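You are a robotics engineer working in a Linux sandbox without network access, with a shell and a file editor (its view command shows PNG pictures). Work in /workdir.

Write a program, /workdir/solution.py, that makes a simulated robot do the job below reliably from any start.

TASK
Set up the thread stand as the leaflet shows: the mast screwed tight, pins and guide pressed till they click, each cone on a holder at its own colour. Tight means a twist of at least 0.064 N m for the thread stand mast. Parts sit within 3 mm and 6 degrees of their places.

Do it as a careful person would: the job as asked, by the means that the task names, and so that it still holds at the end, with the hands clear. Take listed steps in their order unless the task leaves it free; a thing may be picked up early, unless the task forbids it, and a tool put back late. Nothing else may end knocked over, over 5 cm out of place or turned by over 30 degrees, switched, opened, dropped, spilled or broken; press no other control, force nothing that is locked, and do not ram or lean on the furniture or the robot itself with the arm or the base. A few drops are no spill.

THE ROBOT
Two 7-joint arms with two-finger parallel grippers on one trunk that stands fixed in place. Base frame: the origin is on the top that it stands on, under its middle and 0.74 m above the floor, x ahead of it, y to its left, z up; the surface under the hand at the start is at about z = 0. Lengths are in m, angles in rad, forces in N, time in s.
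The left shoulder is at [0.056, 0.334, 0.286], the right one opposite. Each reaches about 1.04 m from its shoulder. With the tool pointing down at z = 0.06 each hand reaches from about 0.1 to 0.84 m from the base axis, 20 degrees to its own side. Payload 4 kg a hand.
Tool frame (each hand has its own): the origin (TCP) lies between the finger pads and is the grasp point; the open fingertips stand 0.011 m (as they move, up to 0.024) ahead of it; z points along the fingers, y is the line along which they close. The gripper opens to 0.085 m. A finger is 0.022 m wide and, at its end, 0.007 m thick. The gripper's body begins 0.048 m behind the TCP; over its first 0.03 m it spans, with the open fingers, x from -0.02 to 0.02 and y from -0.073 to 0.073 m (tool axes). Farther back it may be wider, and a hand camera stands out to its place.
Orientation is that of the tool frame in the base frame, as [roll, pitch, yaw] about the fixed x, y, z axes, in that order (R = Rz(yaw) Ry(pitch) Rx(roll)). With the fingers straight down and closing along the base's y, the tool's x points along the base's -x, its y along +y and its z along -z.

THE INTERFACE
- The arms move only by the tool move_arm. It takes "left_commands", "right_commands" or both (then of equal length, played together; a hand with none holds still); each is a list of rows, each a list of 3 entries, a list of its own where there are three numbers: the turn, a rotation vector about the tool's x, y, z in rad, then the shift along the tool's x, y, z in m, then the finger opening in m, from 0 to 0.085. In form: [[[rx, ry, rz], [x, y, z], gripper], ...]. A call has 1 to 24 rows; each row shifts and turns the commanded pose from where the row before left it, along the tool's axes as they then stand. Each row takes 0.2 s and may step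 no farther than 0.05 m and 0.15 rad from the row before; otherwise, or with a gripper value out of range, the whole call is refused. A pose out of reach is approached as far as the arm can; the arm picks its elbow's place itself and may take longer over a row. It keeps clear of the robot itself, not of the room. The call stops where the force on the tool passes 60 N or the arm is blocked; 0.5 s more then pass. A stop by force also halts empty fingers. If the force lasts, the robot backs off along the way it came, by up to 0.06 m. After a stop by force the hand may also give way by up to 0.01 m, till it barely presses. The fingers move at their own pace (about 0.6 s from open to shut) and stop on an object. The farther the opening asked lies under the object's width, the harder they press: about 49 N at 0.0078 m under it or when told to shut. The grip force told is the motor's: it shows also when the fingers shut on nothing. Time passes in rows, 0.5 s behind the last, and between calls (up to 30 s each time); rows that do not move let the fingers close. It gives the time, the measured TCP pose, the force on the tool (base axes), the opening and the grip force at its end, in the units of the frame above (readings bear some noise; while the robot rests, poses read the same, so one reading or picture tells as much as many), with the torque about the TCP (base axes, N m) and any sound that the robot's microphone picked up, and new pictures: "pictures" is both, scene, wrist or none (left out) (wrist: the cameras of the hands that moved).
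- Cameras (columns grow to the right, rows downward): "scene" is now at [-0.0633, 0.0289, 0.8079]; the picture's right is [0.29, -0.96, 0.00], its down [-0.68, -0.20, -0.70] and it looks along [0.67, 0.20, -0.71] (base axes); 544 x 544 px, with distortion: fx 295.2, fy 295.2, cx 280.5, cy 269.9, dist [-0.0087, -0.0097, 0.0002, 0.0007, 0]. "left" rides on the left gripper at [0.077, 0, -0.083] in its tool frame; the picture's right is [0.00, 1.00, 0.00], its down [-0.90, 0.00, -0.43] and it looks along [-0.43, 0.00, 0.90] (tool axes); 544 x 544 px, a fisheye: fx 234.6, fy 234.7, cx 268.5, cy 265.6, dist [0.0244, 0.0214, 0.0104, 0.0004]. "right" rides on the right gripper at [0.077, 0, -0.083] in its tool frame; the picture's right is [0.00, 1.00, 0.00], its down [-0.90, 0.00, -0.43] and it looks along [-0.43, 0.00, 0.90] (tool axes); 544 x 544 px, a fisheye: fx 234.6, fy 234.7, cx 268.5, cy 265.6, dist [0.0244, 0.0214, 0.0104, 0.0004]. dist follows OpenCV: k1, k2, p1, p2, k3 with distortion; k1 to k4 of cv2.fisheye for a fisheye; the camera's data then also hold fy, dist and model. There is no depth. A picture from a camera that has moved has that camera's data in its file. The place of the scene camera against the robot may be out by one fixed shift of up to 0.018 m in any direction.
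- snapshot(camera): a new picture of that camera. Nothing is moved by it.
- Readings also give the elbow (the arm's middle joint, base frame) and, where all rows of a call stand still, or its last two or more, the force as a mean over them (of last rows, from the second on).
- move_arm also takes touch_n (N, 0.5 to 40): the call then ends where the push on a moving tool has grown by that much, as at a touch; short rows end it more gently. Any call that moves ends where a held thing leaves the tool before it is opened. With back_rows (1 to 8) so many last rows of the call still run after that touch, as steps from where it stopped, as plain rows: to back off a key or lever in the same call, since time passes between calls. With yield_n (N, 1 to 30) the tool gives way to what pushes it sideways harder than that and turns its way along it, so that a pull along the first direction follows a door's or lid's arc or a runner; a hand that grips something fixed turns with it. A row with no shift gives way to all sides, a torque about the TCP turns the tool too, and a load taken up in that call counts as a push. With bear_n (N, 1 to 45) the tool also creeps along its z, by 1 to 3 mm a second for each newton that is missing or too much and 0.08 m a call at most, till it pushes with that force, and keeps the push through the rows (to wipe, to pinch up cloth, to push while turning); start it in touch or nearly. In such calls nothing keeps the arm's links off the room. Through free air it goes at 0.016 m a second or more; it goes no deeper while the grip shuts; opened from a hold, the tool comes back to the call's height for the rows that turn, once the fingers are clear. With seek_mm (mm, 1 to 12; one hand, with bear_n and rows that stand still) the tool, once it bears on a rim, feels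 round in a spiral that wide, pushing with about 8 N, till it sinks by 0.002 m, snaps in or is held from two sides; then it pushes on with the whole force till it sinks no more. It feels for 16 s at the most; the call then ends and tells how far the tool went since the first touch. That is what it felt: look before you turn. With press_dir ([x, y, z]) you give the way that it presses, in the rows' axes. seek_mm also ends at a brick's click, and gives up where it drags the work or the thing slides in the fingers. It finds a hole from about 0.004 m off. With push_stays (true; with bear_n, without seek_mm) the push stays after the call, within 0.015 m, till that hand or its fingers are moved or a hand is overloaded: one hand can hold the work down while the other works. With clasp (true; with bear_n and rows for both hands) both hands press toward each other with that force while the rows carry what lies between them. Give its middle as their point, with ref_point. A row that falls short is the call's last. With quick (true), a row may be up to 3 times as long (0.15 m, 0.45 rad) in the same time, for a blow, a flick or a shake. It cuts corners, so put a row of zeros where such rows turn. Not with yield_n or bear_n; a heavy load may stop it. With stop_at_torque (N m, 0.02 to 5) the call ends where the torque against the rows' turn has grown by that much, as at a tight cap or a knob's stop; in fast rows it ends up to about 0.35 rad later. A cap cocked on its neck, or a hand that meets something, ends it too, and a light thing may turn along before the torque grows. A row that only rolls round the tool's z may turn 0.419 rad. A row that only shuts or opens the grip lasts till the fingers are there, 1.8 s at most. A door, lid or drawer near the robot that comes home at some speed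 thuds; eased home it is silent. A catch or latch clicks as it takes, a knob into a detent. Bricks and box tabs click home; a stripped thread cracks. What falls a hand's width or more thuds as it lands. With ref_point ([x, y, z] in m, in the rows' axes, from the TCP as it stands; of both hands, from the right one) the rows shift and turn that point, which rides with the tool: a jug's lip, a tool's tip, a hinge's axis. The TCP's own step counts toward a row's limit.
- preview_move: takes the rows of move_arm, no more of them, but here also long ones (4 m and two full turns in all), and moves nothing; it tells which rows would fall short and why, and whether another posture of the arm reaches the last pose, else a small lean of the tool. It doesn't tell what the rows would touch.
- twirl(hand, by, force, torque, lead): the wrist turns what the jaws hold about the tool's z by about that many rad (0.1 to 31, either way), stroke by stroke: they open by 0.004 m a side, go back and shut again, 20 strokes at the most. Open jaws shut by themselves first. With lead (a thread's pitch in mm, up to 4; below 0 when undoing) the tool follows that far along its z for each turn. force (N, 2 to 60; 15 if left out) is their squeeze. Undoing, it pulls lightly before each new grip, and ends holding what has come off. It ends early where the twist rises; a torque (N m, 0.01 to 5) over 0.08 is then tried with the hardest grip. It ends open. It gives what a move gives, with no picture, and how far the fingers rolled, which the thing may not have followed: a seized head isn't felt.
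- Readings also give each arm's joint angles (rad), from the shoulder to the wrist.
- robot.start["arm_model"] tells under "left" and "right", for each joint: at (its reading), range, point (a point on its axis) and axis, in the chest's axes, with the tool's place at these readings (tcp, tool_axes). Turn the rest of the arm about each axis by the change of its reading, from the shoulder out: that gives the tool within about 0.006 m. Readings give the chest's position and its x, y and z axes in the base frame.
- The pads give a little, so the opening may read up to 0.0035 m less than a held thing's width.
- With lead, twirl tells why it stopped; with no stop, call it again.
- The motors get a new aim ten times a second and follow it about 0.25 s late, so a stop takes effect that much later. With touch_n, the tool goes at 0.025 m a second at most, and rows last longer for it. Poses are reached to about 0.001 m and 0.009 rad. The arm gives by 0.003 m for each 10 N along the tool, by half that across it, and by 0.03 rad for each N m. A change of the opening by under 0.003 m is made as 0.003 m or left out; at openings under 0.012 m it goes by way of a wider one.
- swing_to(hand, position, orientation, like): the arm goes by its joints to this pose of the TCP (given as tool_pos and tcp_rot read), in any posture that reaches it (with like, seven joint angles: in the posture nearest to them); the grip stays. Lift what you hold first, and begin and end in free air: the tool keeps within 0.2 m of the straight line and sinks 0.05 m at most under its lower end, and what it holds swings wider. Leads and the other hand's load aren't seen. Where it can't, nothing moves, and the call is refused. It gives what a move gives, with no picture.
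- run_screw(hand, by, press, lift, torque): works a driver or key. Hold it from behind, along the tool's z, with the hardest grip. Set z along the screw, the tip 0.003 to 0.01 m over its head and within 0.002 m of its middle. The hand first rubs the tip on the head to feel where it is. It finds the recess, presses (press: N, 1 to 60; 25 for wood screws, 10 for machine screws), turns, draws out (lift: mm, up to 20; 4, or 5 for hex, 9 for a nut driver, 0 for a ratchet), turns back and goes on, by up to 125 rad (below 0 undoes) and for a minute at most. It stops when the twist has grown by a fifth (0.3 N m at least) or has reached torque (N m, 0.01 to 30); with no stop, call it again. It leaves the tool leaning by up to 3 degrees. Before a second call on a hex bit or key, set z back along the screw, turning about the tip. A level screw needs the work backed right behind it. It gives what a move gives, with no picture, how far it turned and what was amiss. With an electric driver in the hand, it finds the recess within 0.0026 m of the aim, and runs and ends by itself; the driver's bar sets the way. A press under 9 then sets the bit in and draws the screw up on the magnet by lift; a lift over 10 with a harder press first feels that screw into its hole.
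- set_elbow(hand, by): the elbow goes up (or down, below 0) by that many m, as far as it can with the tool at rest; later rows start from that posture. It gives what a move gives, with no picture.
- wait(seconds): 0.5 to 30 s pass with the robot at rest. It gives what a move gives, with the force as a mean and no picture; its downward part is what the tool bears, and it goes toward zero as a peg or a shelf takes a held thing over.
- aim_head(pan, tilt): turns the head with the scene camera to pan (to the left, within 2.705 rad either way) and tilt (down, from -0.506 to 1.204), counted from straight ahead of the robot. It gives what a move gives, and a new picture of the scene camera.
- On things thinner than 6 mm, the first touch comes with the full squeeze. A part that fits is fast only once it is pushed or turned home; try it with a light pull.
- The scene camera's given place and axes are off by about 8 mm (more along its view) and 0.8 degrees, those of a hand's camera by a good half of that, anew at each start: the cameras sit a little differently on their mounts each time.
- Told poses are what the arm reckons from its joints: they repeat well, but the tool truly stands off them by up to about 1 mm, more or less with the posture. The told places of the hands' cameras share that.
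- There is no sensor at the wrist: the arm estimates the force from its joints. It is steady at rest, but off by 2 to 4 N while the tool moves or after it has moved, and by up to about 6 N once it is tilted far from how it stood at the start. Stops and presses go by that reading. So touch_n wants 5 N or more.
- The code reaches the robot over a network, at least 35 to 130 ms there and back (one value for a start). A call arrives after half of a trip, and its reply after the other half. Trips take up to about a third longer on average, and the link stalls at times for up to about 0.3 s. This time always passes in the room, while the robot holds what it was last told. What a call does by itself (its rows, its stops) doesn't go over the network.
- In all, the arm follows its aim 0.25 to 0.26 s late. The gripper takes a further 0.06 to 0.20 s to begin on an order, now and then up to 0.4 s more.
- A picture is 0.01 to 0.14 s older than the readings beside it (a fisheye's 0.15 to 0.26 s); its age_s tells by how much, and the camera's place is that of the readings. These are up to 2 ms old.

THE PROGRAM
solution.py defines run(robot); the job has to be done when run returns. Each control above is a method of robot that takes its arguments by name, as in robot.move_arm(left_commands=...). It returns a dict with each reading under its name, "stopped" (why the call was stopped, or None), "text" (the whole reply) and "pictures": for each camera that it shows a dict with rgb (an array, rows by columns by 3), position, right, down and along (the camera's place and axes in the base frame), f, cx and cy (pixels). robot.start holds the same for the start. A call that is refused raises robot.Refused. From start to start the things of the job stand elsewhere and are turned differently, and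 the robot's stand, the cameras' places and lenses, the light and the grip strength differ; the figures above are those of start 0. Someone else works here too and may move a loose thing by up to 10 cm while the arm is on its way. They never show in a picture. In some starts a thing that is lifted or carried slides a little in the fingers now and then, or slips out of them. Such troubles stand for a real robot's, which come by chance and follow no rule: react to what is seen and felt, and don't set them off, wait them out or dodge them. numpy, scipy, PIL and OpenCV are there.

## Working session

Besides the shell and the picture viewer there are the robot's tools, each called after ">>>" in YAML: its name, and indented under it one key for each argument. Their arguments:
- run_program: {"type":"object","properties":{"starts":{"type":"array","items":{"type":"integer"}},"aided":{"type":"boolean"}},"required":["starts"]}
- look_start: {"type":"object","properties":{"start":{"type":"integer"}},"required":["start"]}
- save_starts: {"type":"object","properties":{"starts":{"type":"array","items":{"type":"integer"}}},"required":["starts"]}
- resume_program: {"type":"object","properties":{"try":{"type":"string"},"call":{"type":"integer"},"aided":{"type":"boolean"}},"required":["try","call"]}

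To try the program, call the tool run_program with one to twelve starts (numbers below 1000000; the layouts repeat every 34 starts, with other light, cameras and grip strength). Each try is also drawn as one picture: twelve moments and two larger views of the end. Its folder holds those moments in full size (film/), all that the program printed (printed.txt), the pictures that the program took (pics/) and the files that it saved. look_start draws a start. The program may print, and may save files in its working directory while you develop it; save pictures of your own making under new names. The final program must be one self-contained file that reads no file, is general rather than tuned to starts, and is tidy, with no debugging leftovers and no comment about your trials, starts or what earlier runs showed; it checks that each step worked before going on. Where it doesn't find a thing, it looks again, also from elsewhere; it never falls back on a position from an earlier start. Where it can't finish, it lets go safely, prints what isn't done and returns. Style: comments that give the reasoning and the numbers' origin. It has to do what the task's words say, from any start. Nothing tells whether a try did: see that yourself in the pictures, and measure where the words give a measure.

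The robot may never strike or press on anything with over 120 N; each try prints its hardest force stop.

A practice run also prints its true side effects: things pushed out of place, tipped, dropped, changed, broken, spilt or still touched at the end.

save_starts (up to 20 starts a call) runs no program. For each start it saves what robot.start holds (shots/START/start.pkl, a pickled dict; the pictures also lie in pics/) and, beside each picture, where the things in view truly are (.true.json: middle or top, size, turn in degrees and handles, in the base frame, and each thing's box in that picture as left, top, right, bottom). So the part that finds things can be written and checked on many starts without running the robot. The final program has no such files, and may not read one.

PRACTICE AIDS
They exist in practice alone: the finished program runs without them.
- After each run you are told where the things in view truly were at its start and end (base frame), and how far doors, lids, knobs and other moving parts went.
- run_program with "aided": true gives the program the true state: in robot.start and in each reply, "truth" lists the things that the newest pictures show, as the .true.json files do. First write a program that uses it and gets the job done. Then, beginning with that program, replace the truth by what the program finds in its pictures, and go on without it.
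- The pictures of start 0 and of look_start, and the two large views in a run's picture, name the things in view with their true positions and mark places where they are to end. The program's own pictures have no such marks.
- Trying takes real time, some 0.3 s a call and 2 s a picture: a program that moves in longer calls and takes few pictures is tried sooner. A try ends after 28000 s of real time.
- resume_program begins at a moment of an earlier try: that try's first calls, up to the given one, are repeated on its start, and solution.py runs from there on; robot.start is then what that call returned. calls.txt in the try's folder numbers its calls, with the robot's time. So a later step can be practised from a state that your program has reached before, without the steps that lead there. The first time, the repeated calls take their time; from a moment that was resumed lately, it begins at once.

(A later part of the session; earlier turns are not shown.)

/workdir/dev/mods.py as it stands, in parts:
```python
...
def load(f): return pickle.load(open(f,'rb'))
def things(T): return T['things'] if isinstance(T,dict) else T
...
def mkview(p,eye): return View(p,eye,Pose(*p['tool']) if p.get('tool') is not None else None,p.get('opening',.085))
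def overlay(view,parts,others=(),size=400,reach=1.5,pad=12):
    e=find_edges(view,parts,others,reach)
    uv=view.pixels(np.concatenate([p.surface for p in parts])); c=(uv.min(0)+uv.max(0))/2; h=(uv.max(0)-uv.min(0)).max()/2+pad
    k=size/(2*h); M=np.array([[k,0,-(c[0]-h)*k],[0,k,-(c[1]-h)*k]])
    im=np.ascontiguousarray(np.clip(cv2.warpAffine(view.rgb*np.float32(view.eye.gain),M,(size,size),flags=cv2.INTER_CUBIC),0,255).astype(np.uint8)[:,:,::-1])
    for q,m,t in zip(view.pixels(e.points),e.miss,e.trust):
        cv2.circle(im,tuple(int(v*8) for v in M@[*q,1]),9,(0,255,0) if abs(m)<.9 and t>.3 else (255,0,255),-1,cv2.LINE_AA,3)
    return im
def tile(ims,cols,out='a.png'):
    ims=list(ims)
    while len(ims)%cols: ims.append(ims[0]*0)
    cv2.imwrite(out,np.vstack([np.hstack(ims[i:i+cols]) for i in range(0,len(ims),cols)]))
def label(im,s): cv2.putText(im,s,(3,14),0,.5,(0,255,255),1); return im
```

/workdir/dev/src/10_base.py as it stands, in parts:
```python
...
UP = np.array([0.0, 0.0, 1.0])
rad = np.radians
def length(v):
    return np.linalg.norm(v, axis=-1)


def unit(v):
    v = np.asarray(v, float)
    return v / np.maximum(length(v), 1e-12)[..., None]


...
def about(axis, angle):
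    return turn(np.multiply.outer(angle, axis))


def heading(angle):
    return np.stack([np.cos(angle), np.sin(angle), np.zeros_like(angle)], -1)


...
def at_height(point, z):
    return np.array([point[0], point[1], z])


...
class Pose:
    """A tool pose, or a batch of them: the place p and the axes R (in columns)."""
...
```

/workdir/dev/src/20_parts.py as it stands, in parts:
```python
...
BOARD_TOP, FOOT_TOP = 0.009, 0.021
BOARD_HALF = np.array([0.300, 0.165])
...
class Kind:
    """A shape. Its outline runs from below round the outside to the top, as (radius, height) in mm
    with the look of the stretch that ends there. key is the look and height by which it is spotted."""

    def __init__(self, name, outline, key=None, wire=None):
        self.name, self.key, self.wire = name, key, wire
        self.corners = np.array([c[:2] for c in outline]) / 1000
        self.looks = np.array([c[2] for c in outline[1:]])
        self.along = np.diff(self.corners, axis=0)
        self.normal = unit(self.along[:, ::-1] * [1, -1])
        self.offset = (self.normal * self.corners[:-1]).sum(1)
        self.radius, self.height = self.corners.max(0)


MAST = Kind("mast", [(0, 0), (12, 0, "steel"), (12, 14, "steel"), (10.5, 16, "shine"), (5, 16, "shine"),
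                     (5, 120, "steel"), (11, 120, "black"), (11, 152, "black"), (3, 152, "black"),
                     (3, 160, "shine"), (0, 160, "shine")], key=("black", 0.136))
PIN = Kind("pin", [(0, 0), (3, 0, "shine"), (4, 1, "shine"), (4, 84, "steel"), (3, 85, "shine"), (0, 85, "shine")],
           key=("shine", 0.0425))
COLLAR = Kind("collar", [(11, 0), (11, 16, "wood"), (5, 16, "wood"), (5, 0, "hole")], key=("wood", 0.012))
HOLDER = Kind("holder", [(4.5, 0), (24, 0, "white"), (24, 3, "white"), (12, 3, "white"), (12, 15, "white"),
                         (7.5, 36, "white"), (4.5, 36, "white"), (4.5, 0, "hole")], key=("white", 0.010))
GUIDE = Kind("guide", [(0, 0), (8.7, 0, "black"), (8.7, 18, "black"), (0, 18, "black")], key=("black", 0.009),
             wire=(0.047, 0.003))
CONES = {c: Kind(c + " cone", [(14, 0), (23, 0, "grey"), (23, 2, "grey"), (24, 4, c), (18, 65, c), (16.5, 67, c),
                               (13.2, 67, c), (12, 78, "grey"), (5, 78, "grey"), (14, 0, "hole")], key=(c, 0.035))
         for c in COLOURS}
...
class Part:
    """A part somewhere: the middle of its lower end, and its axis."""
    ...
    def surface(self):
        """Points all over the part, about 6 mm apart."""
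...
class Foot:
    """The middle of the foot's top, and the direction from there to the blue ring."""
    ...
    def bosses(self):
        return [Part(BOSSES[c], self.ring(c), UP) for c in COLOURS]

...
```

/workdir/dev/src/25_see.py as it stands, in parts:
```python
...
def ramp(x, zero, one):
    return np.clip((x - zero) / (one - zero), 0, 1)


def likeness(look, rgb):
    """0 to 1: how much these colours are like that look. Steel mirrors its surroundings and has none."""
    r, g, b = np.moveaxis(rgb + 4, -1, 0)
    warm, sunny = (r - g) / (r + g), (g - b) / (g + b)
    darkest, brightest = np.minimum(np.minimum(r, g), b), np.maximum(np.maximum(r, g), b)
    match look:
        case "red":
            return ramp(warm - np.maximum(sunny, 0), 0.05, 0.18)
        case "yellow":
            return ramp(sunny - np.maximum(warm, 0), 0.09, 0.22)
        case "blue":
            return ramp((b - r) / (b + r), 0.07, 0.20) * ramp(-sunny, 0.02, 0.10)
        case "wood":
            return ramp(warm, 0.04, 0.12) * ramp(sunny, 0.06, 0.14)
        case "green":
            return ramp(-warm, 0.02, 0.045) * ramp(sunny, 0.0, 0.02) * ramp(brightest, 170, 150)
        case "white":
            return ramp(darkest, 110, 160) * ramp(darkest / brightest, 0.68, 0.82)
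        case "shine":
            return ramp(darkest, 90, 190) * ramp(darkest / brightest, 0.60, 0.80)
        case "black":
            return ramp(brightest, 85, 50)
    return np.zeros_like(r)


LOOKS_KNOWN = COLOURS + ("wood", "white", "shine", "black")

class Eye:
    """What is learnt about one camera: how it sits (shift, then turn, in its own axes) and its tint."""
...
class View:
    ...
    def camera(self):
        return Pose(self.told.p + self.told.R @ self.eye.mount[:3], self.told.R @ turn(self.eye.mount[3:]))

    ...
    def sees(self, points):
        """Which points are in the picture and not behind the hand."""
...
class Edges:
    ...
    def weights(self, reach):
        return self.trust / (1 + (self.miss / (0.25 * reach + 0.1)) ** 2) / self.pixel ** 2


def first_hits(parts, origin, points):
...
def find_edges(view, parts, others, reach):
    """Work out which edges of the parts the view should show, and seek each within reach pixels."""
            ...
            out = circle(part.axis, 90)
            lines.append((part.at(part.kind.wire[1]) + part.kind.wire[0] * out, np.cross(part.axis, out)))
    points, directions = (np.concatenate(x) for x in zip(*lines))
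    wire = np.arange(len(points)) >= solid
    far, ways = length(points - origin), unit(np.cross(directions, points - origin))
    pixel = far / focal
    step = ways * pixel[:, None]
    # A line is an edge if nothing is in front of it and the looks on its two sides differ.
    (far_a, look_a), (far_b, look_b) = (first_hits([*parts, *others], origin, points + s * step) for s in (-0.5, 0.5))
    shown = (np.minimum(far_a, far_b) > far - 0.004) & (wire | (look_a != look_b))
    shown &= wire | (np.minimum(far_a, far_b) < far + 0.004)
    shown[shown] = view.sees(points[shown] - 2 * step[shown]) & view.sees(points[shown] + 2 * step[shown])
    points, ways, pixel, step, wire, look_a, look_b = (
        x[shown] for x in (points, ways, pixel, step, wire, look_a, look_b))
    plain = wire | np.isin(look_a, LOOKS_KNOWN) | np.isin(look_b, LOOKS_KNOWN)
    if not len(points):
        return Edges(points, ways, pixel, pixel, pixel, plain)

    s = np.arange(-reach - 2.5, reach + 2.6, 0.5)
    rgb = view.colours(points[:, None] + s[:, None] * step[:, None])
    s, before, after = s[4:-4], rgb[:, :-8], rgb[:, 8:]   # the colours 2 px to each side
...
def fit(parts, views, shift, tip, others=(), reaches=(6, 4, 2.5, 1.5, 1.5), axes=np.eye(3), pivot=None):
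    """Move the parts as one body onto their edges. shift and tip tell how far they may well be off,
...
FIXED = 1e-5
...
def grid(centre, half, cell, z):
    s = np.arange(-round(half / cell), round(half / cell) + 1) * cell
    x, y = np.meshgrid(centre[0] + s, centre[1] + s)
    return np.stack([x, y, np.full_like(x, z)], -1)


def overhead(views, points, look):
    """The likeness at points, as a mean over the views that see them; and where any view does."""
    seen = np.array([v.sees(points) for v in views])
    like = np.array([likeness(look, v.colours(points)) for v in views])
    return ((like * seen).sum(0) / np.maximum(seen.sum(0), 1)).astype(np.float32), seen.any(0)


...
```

```bash
cd /workdir/dev; python - <<'E'
import re
s=open('src/20_parts.py').read()
s=s.replace('''key is the look and height by which it is spotted."""

    def __init__(self, name, outline, key=None, wire=None):
        self.name, self.key, self.wire = name, key, wire''','''key is the look, height and radius of the patch by which
    it is spotted; lying is the tilt at which it lies on its side; wire is a thin ring round it."""

    def __init__(self, name, outline, key=None, lying=None, wire=None):
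        self.name, self.key, self.lying, self.wire = name, key, lying, wire''')
s=s.replace('key=("black", 0.136))','key=("black", 0.136, 0.011), lying=90)').replace('key=("shine", 0.0425))','key=("shine", 0.0425, 0.004), lying=90)').replace('key=("wood", 0.012))','key=("wood", 0.012, 0.011))').replace('key=("white", 0.010))','key=("white", 0.010, 0.020), lying=116)').replace('key=("black", 0.009),','key=("black", 0.009, 0.009),').replace('key=(c, 0.035))','key=(c, 0.035, 0.022), lying=95)')
open('src/20_parts.py','w').write(s)
E
cat >> src/25_see.py <<'E'


@dataclass(frozen=True)
class Board:
    """The board's middle, and its axes: along it, and across it toward the leaflet."""
    centre: np.ndarray
    along: np.ndarray
    toward_leaflet: np.ndarray

    def local(self, points):
        return (points - self.centre) @ np.column_stack([self.along, self.toward_leaflet])

    def outside(self, points):
        """How far the points are beyond the board's edge (below 0 on the board)."""
        return (np.abs(self.local(points)) - BOARD_HALF).max(-1)


def spot_board(views, near):
    """The green rectangle, and what share of it was seen green."""
    cell = 0.005
    points = grid(near, 0.55, cell, BOARD_TOP)
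    green, seen = overhead(views, points, "green")
    votes = np.float32((cv2.blur(green, (3, 3)) - 0.3) * seen)
    size = np.round(2 * (BOARD_HALF - 0.008) / cell).astype(int)   # less its wooden frame
    middle, best = (len(votes) - 1) / 2, (-np.inf, None)
    for degrees in range(180):
        into = cv2.getRotationMatrix2D((middle, middle), degrees, 1)
        score = cv2.blur(cv2.warpAffine(votes, into, votes.shape), size.tolist(), borderType=cv2.BORDER_CONSTANT)
        _, top, _, at = cv2.minMaxLoc(score)
        if top > best[0]:
            centre = points[0, 0] + cell * np.r_[cv2.invertAffineTransform(into) @ [*at, 1], 0]
            best = (top, Board(centre, heading(rad(degrees)), heading(rad(degrees + 90))))
    return best[1], best[0] + 0.3


def patches(kind, views, points):
    """Where on the grid of points there is a patch of the kind's look and size, the clearest first."""
    look, _, radius = kind.key
    like, seen = overhead(views, points, look)
    blur = radius / length(points[0, 1] - points[0, 0])
    score = cv2.GaussianBlur(like, (0, 0), 0.5 * blur) - cv2.GaussianBlur(like, (0, 0), 1.6 * blur)
    peaks = (score == cv2.dilate(score, np.ones((2 * int(blur) + 1,) * 2))) & (score > 0.12) & seen
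    return list(zip(score[peaks], points[peaks]))


def stances(kind, point, lying):
    """The ways in which a part may rest with its key patch at point."""
    if lying:
        axes = about(heading(np.arange(16) * np.pi / 8), rad(kind.lying)) @ UP
    else:
        axes = [UP, *(about(heading(np.arange(6) * np.pi / 3), rad(17)) @ UP)]
    return [Part(kind, point - kind.key[1] * axis, axis) for axis in axes]


def cover(part, views):
    """How well the views show the key look where the part would be."""
    look, height, radius = part.kind.key
    points = part.surface[np.abs((part.surface - part.base) @ part.axis - height) < 1.5 * radius][::5]
    return overhead(views, points[None], look)[0].mean()


def refit(part, views, others=(), reaches=(6, 4, 2.5, 1.5, 1.5), off=0.006):
    """Fit a part that rests somewhere. If it comes out standing on the board, that pins it down."""
    free = fit([part], views, off, 0.2, others, reaches, pivot=part.at(part.kind.key[1]))
    part = free.part
    if part.tilt < rad(7) and abs(part.base[2] - BOARD_TOP) < 0.005:
        guess = Part(part.kind, at_height(part.at(part.kind.key[1]), BOARD_TOP), UP)
        standing = fit([guess], views, (off, off, FIXED), FIXED, others, (4, 2.5, 1.5))
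        if standing.share > free.share - 0.06:
            return standing
    return free


def believed(found):
    return found.count >= 20 and found.share >= 0.6


def search(kind, views, near, half, known=(), wanted=1, allowed=None):
    """Parts of that kind within half of near, other than the known ones; standing, leaning or lying."""
    spots = []
    for lying in (False, True) if kind.lying else (False,):
        z = BOARD_TOP / 2 + (0.9 * kind.key[2] if lying else kind.key[1] + BOARD_TOP / 2)
        spots += [(score, point, lying) for score, point in patches(kind, views, grid(near, half, 0.004, z))
                  if allowed is None or allowed(point)]
    found = []
    for _, point, lying in sorted(spots, key=lambda s: (s[2], -s[0] if s[0] > 0.2 else 0)):
        parts = [*known, *(f.part for f in found)]
        if len(found) == wanted or any(length(p.surface - point).min() < kind.key[2] for p in parts):
            continue
        seeing = sorted((v for v in views if v.sees(point[None])[0]), key=lambda v: length(v.camera.p - point))[:3]
        guesses = stances(kind, point, lying)
        guesses = guesses[:not lying] + sorted(guesses[not lying:], key=lambda g: -cover(g, seeing))[:3]
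        best = None
        for guess in guesses:
            tried = refit(guess, seeing, parts, (10, 7, 5, 3, 2, 1.5), 0.01)
            best = tried if best is None or tried.share > best.share else best
            if tried.share > 0.75 or best.share < 0.2:
                break
        if believed(best):
            found.append(best)
    return found
E
cat >> mods.py <<'E'
def data16(s,h):
    cal=load('/workdir/dev/cal16.pkl')[s,h]; eye=Eye(); eye.mount,eye.gain=cal[:2]
    P=load(f'/workdir/runs/016_start{s}/pics.pkl'); T={}
    for p in P:
        for t in things(p['truth']): T[t['name'],tuple(t['centre'])]=t
    return [mkview(p,eye) for p in P if p['hand']==h],Foot(cal[2],cal[3]),list(T.values())
def vs_truth(part,T):
    key={'collar':'spool pin','pin':'spool pin','holder':'cone holder'}.get(part.kind.name,part.kind.name.replace(' ',' thread '))
    c=[t for t in T if t['name'].endswith(key)]
    if not c: return 'none'
    t=min(c,key=lambda t:length(np.array(t['centre'])-part.middle))
    return '%s tilt %.0f/%d'%(np.round((part.middle-t['centre'])*1000,1),np.degrees(part.tilt),t['tilt'])
E
cat > t3.py <<'E'
from mods import *
ims=[]; inst=[]
for s in (2,29,15,10):
    for h in ('left','right'):
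        V,foot,T=data16(s,h); t=time.time()
        b,sc=spot_board(V,foot.centre); tb=[t for t in T if 'board' in t['name']][0]
        print(s,h,'board',np.round((b.centre-tb['centre'])[:2]*1000),round(np.degrees(np.arctan2(b.along[1],b.along[0]))),tb['yaw'],'%.2f %.1fs'%(sc,time.time()-t))
        known=foot.bosses
        for kind,n in [(c,1) for c in CONES.values()]+[(HOLDER,3),(COLLAR,3),(GUIDE,1),(MAST,1)]:
            t=time.time(); F=search(kind,V,b.centre,.44,known,n,lambda p:b.outside(p)<(.15 if kind is not COLLAR else -.015))
            print('  ',kind.name,'%.1fs'%(time.time()-t),*['| %.2f %d %s'%(f.share,f.count,vs_truth(f.part,T)) for f in F])
            known=known+[f.part for f in F]
        inst.append((s,h,[(p.kind.name,p.base,p.axis) for p in known]))
pickle.dump(inst,open('inst.pkl','wb'))
E
python t3.py
```

```text
2 left board [ 1. -0.] 135 135.0 0.71 0.3s
   blue cone 0.6s | 0.83 195 [1.3 0.3 1.8] tilt 0/0
   red cone 0.6s | 0.84 248 [ 1.7 -0.7  2.2] tilt 0/0
   yellow cone 0.8s
   holder 0.8s | 0.84 164 [1.3 0.4 0. ] tilt 0/0 | 0.92 210 [ 1.1 -0.1  0. ] tilt 0/0 | 0.92 211 [2.1 0.  0. ] tilt 0/0
   collar 1.1s
   guide 2.3s | 0.62 76 [-189.1 -186.4   -7.2] tilt 20/0
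   mast 0.5s | 0.97 37 [-3.6  3.4  8. ] tilt 2/0
2 right board [-1.  1.] 135 135.0 0.71 0.3s
   blue cone 0.9s | 0.69 177 [-1.   0.8  2.3] tilt 0/0
   red cone 0.7s | 0.91 243 [-1.   0.5  1.8] tilt 0/0
   yellow cone 0.8s | 0.92 37 [ -6.4   8.3 -17.8] tilt 90/95
   holder 0.9s | 0.96 142 [-1.5  1.1  0. ] tilt 0/0 | 0.91 275 [-0.9  1.4  0. ] tilt 0/0 | 0.81 199 [-1.9  1.2  0. ] tilt 0/0
   collar 1.2s | 0.61 79 [ -0.3   1.5 -35. ] tilt 0/0
   guide 6.1s
   mast 0.8s | 0.61 150 [-1.1  1.6  2.5] tilt 0/0
29 left board [-1. -0.] 134 134.0 0.70 0.3s
   blue cone 0.6s | 0.76 172 [-0.6 -0.6  2.9] tilt 1/0
   red cone 0.6s | 0.84 266 [-0.8 -0.7  2.9] tilt 0/0
   yellow cone 0.6s | 0.90 156 [-0.4 -0.4  3.1] tilt 0/0
   holder 1.3s | 0.99 212 [-1.3 -0.6  2.7] tilt 0/0 | 0.93 248 [-1.   0.1  0. ] tilt 0/0 | 0.93 176 [-0.7 -0.8  2.2] tilt 0/0
   collar 1.1s | 0.61 79 [ -2.2  -0.9 -34.5] tilt 10/0
   guide 2.6s | 0.68 111 [ -59.6 -189.4   -6.2] tilt 44/0
   mast 0.5s | 0.94 35 [-11.4   0.5   8.5] tilt 4/0
29 right board [-1.  1.] 134 134.0 0.69 0.4s
   blue cone 0.7s | 0.88 168 [-0.4  0.5  1.9] tilt 0/0
   red cone 0.7s | 0.90 253 [-0.6  0.5  2. ] tilt 0/0
   yellow cone 0.7s | 0.85 154 [-0.1  0.8  3.2] tilt 1/0
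   holder 1.2s | 0.88 194 [-1.3  0.9  1.8] tilt 1/0 | 0.84 255 [-0.8  1.2  0. ] tilt 0/0 | 0.83 182 [-0.7  1.5  0. ] tilt 0/0
   collar 1.3s | 0.66 65 [ -0.9  -0.2 -35. ] tilt 0/0
   guide 4.1s
   mast 0.9s | 0.62 154 [-0.9 -0.   2.3] tilt 0/0
15 left board [ 0. -0.] 0 180.0 0.71 0.4s
   blue cone 0.7s | 0.87 172 [-0.   0.2  2.1] tilt 0/0
   red cone 0.7s | 0.93 205 [0.  0.8 2.8] tilt 0/0
   yellow cone 0.7s | 0.86 136 [0.2 1.1 3.7] tilt 17/16
   holder 1.7s | 0.87 160 [1.1 0.7 2.6] tilt 20/20 | 0.96 258 [-0.4  0.2  0. ] tilt 0/0 | 0.83 168 [-0.4  2.1  0. ] tilt 0/0
   collar 1.3s | 0.64 122 [ -0.   -0.3 -35. ] tilt 0/0
   guide 5.1s
   mast 0.9s | 0.72 67 [ 0.4 -0.4 -0. ] tilt 0/0
15 right board [-0. -1.] 0 180.0 0.71 0.3s
   blue cone 0.6s | 0.86 161 [-0.5 -1.7  0. ] tilt 0/0
   red cone 0.6s | 0.91 199 [-0.5 -0.6  2.8] tilt 0/0
   yellow cone 0.8s
   holder 1.5s | 0.88 168 [-0.2 -0.4  0.9] tilt 20/20 | 0.87 263 [-1.  -0.9  0. ] tilt 0/0 | 0.90 221 [-0.2 -0.5  2. ] tilt 1/0
   collar 1.0s
   guide 1.5s | 0.85 52 [198.5 246.3  13.6] tilt 22/0
   mast 6.0s
10 left board [-0. -0.] 90 90.0 0.72 0.3s
   blue cone 0.6s | 0.90 159 [-0.9 -0.1  0. ] tilt 0/0
   red cone 0.6s | 0.85 183 [-0.5 -0.3  0. ] tilt 0/0
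   yellow cone 0.6s | 0.96 91 [-0.5 -0.1  2.1] tilt 0/0
   holder 1.1s | 0.82 171 [ 0.5 -0.9  0.7] tilt 19/18 | 0.84 190 [-0.4 -0.8  1.6] tilt 19/19 | 0.87 211 [0.  0.1 0. ] tilt 0/0
   collar 1.0s
   guide 4.3s
   mast 0.5s | 0.95 38 [-4.   2.7  5.3] tilt 2/0
10 right board [ 1. -0.] 90 90.0 0.69 0.3s
   blue cone 0.6s | 0.81 97 [1.4 0.7 0. ] tilt 0/0
   red cone 0.6s | 0.80 102 [2.4 0.8 0. ] tilt 0/0
   yellow cone 0.6s | 0.87 47 [-0.  -5.5  8.8] tilt 3/0
   holder 3.0s | 0.85 166 [ 1.9 -0.   2. ] tilt 20/19 | 0.83 150 [ 1.5 -0.9  2.2] tilt 19/18 | 0.85 20 [ 5. -9.  4.] tilt 118/0
   collar 1.2s
   guide 0.3s | 0.60 45 [-335.8  390.7    4.8] tilt 37/0
   mast 0.6s | 0.89 90 [ 3.3 -1.4  0. ] tilt 0/0
```

```bash
cd /workdir/dev; cat > t4.py <<'E'
from mods import *
def tparts(T,kind):
    key={'collar':'spool pin','pin':'spool pin','holder':'cone holder'}.get(kind.name,kind.name.replace(' ',' thread '))
    return [Part(kind,np.r_[t['centre'][:2],BOARD_TOP],UP) for t in T if t['name'].endswith(key) and t['tilt']<2]
if __name__=='__main__':
  ims=[]
  for kind in (GUIDE,COLLAR,MAST,CONES['red'],HOLDER):
    for s,h in ((2,'right'),(29,'right'),(15,'left')):
        V,foot,T=data16(s,h); p=tparts(T,kind)[0]
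        ps=[p]+([Part(PIN,p.base,UP)] if kind is COLLAR else [])
        W=sorted((v for v in V if v.sees(p.at(np.array([0,.02]))).all()),key=lambda v:length(v.camera.p-p.middle))[:3]
        f=fit(ps,W,(.003,.003,FIXED),FIXED)
        ims+=[label(overlay(v,f.parts,size=340),'%.2f'%f.share) for v in W[:2]]
  tile(ims,6)
E
python t4.py
```

```text
(no output)
```

View /workdir/dev/a.png

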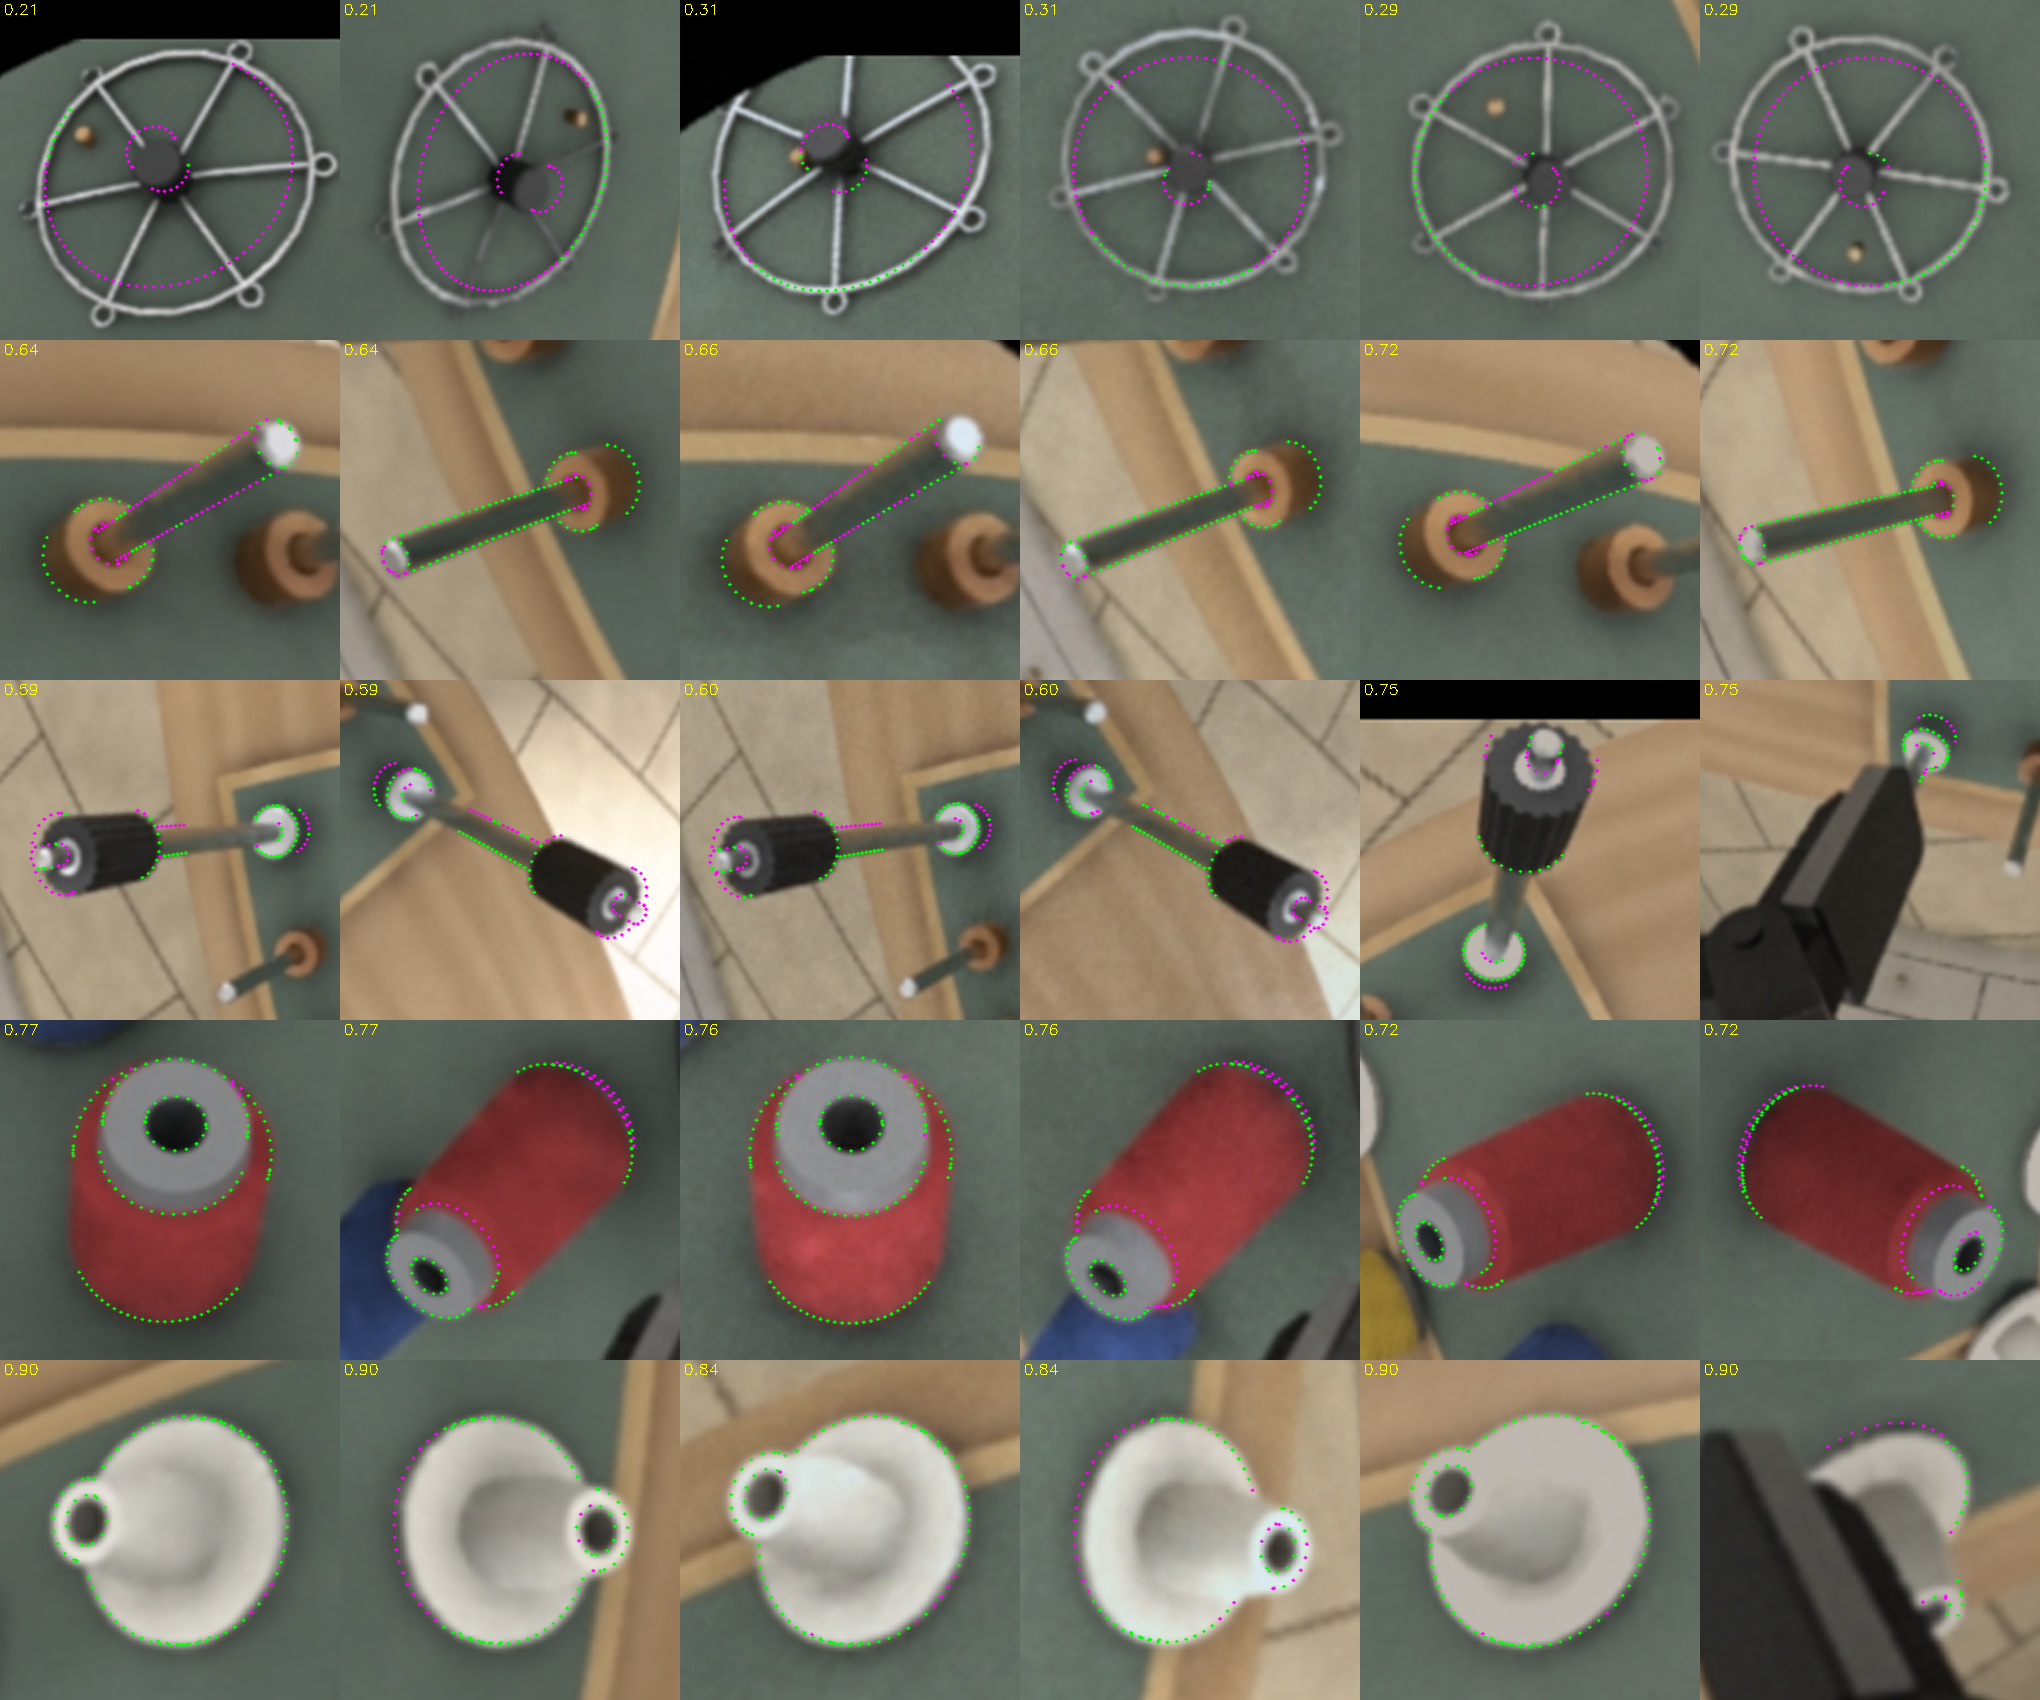

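```bash
cd /workdir/dev; python - <<'E'
s=open('src/25_see.py').read()
a=s.index('    (far_a, look_a), (far_b, look_b)'); b=s.index('    points, ways, pixel, step, wire, look_a, look_b = (')
s=s[:a]+'''    shown = first_hits([*parts, *others], origin, points)[0] > far - 0.001
    shown[shown] = view.sees(points[shown] - 2 * step[shown]) & view.sees(points[shown] + 2 * step[shown])
    look_a, look_b = np.full((2, len(points)), "", "U6")
    look_a[shown], look_b[shown] = (first_hits([*parts, *others], origin, (points + s * step)[shown])[1]
                                    for s in (-0.4, 0.4))
    shown &= wire | (look_a != look_b)
'''+s[b:]
s=s.replace('''            return ramp(brightest, 85, 50)
''','''            return ramp(brightest, 85, 50)
        case "dark":
            return ramp(brightest, 125, 100) * ramp(darkest / brightest, 0.88, 0.93)
''').replace('"shine", "black")','"shine", "black", "dark")')
open('src/25_see.py','w').write(s)
s=open('src/20_parts.py').read()
s=s.replace('(11, 152, "black"), (3, 152, "black"),\n                     (3, 160','(11, 152, "black"), (5, 152, "dark"),\n                     (3, 152, "shine"), (3, 160').replace('(0, 18, "black")','(0, 18, "dark")').replace('wire=(0.047, 0.003)','wire=(0.051, 0.002)')
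open('src/20_parts.py','w').write(s)
E
cat > shape.py <<'E'
from mods import *
from t4 import tparts
def sets():
    for s in (2,29,15,10):
        for h in ('left','right'):
            yield data16(s,h)
    cal=load('cal16.pkl')[0,'left']; eye=Eye(); eye.mount,eye.gain=cal[:2]; D='../runs/006_start0/'
    P=[load(D+n+'.pkl') for n in ('foot_top','foot_top2','foot_side','cone_top','cone_side','holder_top','holder_side','pin_top','pin_side')]
    yield [View(p,eye,Pose(*p['tool']),.085) for p in P],Foot(cal[2],cal[3]),list({(t['name'],tuple(t['centre'])):t for p in P for t in things(p['truth'])}.values())
S=list(sets())
def regress(name,groups,freez=False):
    kind=groups[0][0][0].kind; n=len(kind.corners)+1
    for it in range(3):
        H=np.eye(2*n)/.002**2; g=np.zeros(2*n); cnt=np.zeros(n); sh=[]
        for ps,W,others in groups:
            f=fit(ps,W,(.003,.003,FIXED),(FIXED,FIXED,.1) if len(ps)==3 else FIXED,others); sh.append(f.share)
            A=[];y=[];w=[]
            for v in W:
              for p in f.parts:
                e=find_edges(v,[p],[q for q in f.parts if q is not p]+list(others),2.5)
                if not len(e.miss): continue
                d=e.points-p.base; h=d@p.axis; ro=unit(d-np.outer(h,p.axis)); r=(d*ro).sum(1); k=p.kind
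                rel=np.c_[r,h][:,None]-k.corners[:-1]; s=np.clip((rel*k.along).sum(2)/(k.along**2).sum(1),0,1); dist=length(rel-s[...,None]*k.along); j=dist.argmin(1); s=s[np.arange(len(j)),j]
                wt=np.zeros((len(j),n)); wt[np.arange(len(j)),j]=1-s; wt[np.arange(len(j)),j+1]=s; wr=dist.min(1)>.01; wt[wr]=0; wt[wr,-1]=1
                A.append(np.c_[wt*(e.ways*ro).sum(1)[:,None],wt*(e.ways@p.axis)[:,None],e.ways[:,:2]]); y.append(e.miss*e.pixel); w.append(e.weights(4)); cnt+=wt.T@e.trust
            if not A: continue
            A,y,w=np.concatenate(A),np.concatenate(y),np.concatenate(w); N=A.T*w@A; b=A.T*w@y
            K=N[:-2,-2:]@np.linalg.inv(N[-2:,-2:]+np.eye(2)); H+=N[:-2,:-2]-K@N[-2:,:-2]; g+=b[:-2]-K@b[-2:]
        x=np.linalg.solve(H,g).reshape(2,n).T; sd=np.sqrt(np.diag(np.linalg.inv(H))).reshape(2,n).T
        break
    print(name,len(groups),'share %.2f'%np.median(sh))
    C=np.vstack([kind.corners,kind.wire or (0,0)])
    for c,d,e,m in zip(C*1000,x*1000,sd*1000,cnt):
        if m>10: print('   %5.1f %5.1f -> %5.2f %6.2f  (+-%.2f %.2f) n=%d'%(*c,*(c+d),*e,m))
def near(V,p,n=5,d=.3): return sorted((v for v in V if v.sees(p.at(np.array([0,p.kind.height]))).any() and length(v.camera.p-p.middle)<d),key=lambda v:length(v.camera.p-p.middle))[:n]
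regress('boss',[(f.bosses,near(V,f.bosses[0]),()) for V,f,T in S])
for kind in (HOLDER,CONES['red'],CONES['blue'],CONES['yellow'],GUIDE,MAST,COLLAR,PIN):
    G=[([p],near(V,p),[Part(PIN,p.base,UP)] if kind is COLLAR else [Part(COLLAR,p.base,UP)] if kind is PIN else []) for V,f,T in S for p in tparts(T,kind)]
    regress(kind.name,[g for g in G if len(g[1])>=2])
E
python shape.py
```

```text
boss 9 share 0.91
    30.6   0.0 -> 30.66  -0.00  (+-0.01 0.03) n=9153
    25.3   0.0 -> 25.22  -0.07  (+-0.01 0.04) n=7989
    12.0   0.0 -> 11.64  -0.32  (+-0.04 0.11) n=1868
    12.0  10.0 -> 11.89  10.53  (+-0.03 0.08) n=2910
     4.2  10.0 ->  4.08   9.10  (+-0.12 0.53) n=95
     4.2   0.0 ->  5.34  -3.11  (+-0.21 0.66) n=134
holder 12 share 0.84
     4.5   0.0 ->  4.85  -0.62  (+-0.29 1.90) n=12
    24.0   0.0 -> 23.99   3.22  (+-0.09 0.28) n=745
    24.0   3.0 -> 24.02   4.08  (+-0.05 0.16) n=1067
    12.0  15.0 -> 11.83  15.53  (+-0.39 1.63) n=49
     7.5  36.0 ->  7.62  36.70  (+-0.12 0.25) n=252
     4.5  36.0 ->  4.05  36.75  (+-0.07 0.15) n=308
red cone 9 share 0.81
    14.0   0.0 -> 13.73  -0.49  (+-0.57 1.94) n=13
    23.0   0.0 -> 22.21   1.43  (+-0.22 0.49) n=209
    23.0   2.0 -> 23.08   4.35  (+-0.49 0.78) n=210
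    24.0   4.0 -> 23.73   5.67  (+-0.03 0.16) n=1829
    18.0  65.0 -> 17.90  66.90  (+-0.05 0.27) n=1261
    16.5  67.0 -> 16.74  68.95  (+-0.56 0.83) n=54
    13.2  67.0 -> 13.07  69.77  (+-0.05 0.23) n=584
    12.0  78.0 -> 12.17  78.54  (+-0.07 0.20) n=371
     5.0  78.0 ->  4.81  78.71  (+-0.08 0.18) n=145
blue cone 8 share 0.81
    23.0   0.0 -> 22.14   0.18  (+-0.26 0.48) n=122
    23.0   2.0 -> 23.44   3.98  (+-0.60 0.89) n=70
    24.0   4.0 -> 23.80   5.00  (+-0.05 0.24) n=878
    18.0  65.0 -> 17.99  66.15  (+-0.08 0.42) n=743
    16.5  67.0 -> 17.07  68.25  (+-0.66 0.97) n=27
    13.2  67.0 -> 12.95  69.31  (+-0.08 0.31) n=357
    12.0  78.0 -> 12.25  77.97  (+-0.07 0.23) n=281
     5.0  78.0 ->  4.84  78.31  (+-0.09 0.21) n=106
yellow cone 3 share 0.81
    23.0   0.0 -> 22.60   0.47  (+-0.33 0.55) n=40
    23.0   2.0 -> 23.70   4.35  (+-1.06 1.00) n=18
    24.0   4.0 -> 23.92   4.66  (+-0.08 0.46) n=288
    18.0  65.0 -> 17.99  66.03  (+-0.12 0.61) n=199
    13.2  67.0 -> 13.12  69.15  (+-0.11 0.43) n=113
    12.0  78.0 -> 12.14  77.75  (+-0.18 0.50) n=59
     5.0  78.0 ->  4.84  77.86  (+-0.20 0.46) n=23
guide 9 share 0.69
     8.7   0.0 ->  8.63   1.14  (+-0.11 0.31) n=304
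     8.7  18.0 ->  8.78  18.36  (+-0.08 0.17) n=388
    51.0   2.0 -> 51.58   3.50  (+-0.04 0.11) n=2143
mast 3 share 0.64
    12.0   0.0 -> 11.19  -0.53  (+-0.42 0.98) n=39
    12.0  14.0 -> 11.71  16.75  (+-0.12 0.42) n=173
    10.5  16.0 -> 11.91  17.16  (+-1.04 1.68) n=12
     5.0  16.0 ->  4.36  18.13  (+-0.16 0.78) n=164
     5.0 120.0 ->  4.69 120.00  (+-0.21 2.00) n=69
    11.0 120.0 -> 10.69 121.29  (+-0.14 0.37) n=132
    11.0 152.0 -> 10.67 150.84  (+-0.12 0.27) n=138
     5.0 152.0 ->  4.94 151.17  (+-0.22 0.44) n=32
     3.0 160.0 ->  2.63 159.75  (+-0.30 0.61) n=19
collar 23 share 0.73
    11.0   0.0 -> 10.52   0.28  (+-0.07 0.17) n=876
    11.0  16.0 -> 10.94  16.51  (+-0.05 0.17) n=924
     5.0  16.0 ->  5.05  16.58  (+-0.35 0.52) n=23
pin 23 share 0.51
     4.0   1.0 ->  4.07   1.03  (+-0.07 2.00) n=668
     4.0  84.0 ->  3.56  84.55  (+-0.04 0.12) n=1186
     3.0  85.0 ->  2.69  86.09  (+-0.31 0.37) n=90
```

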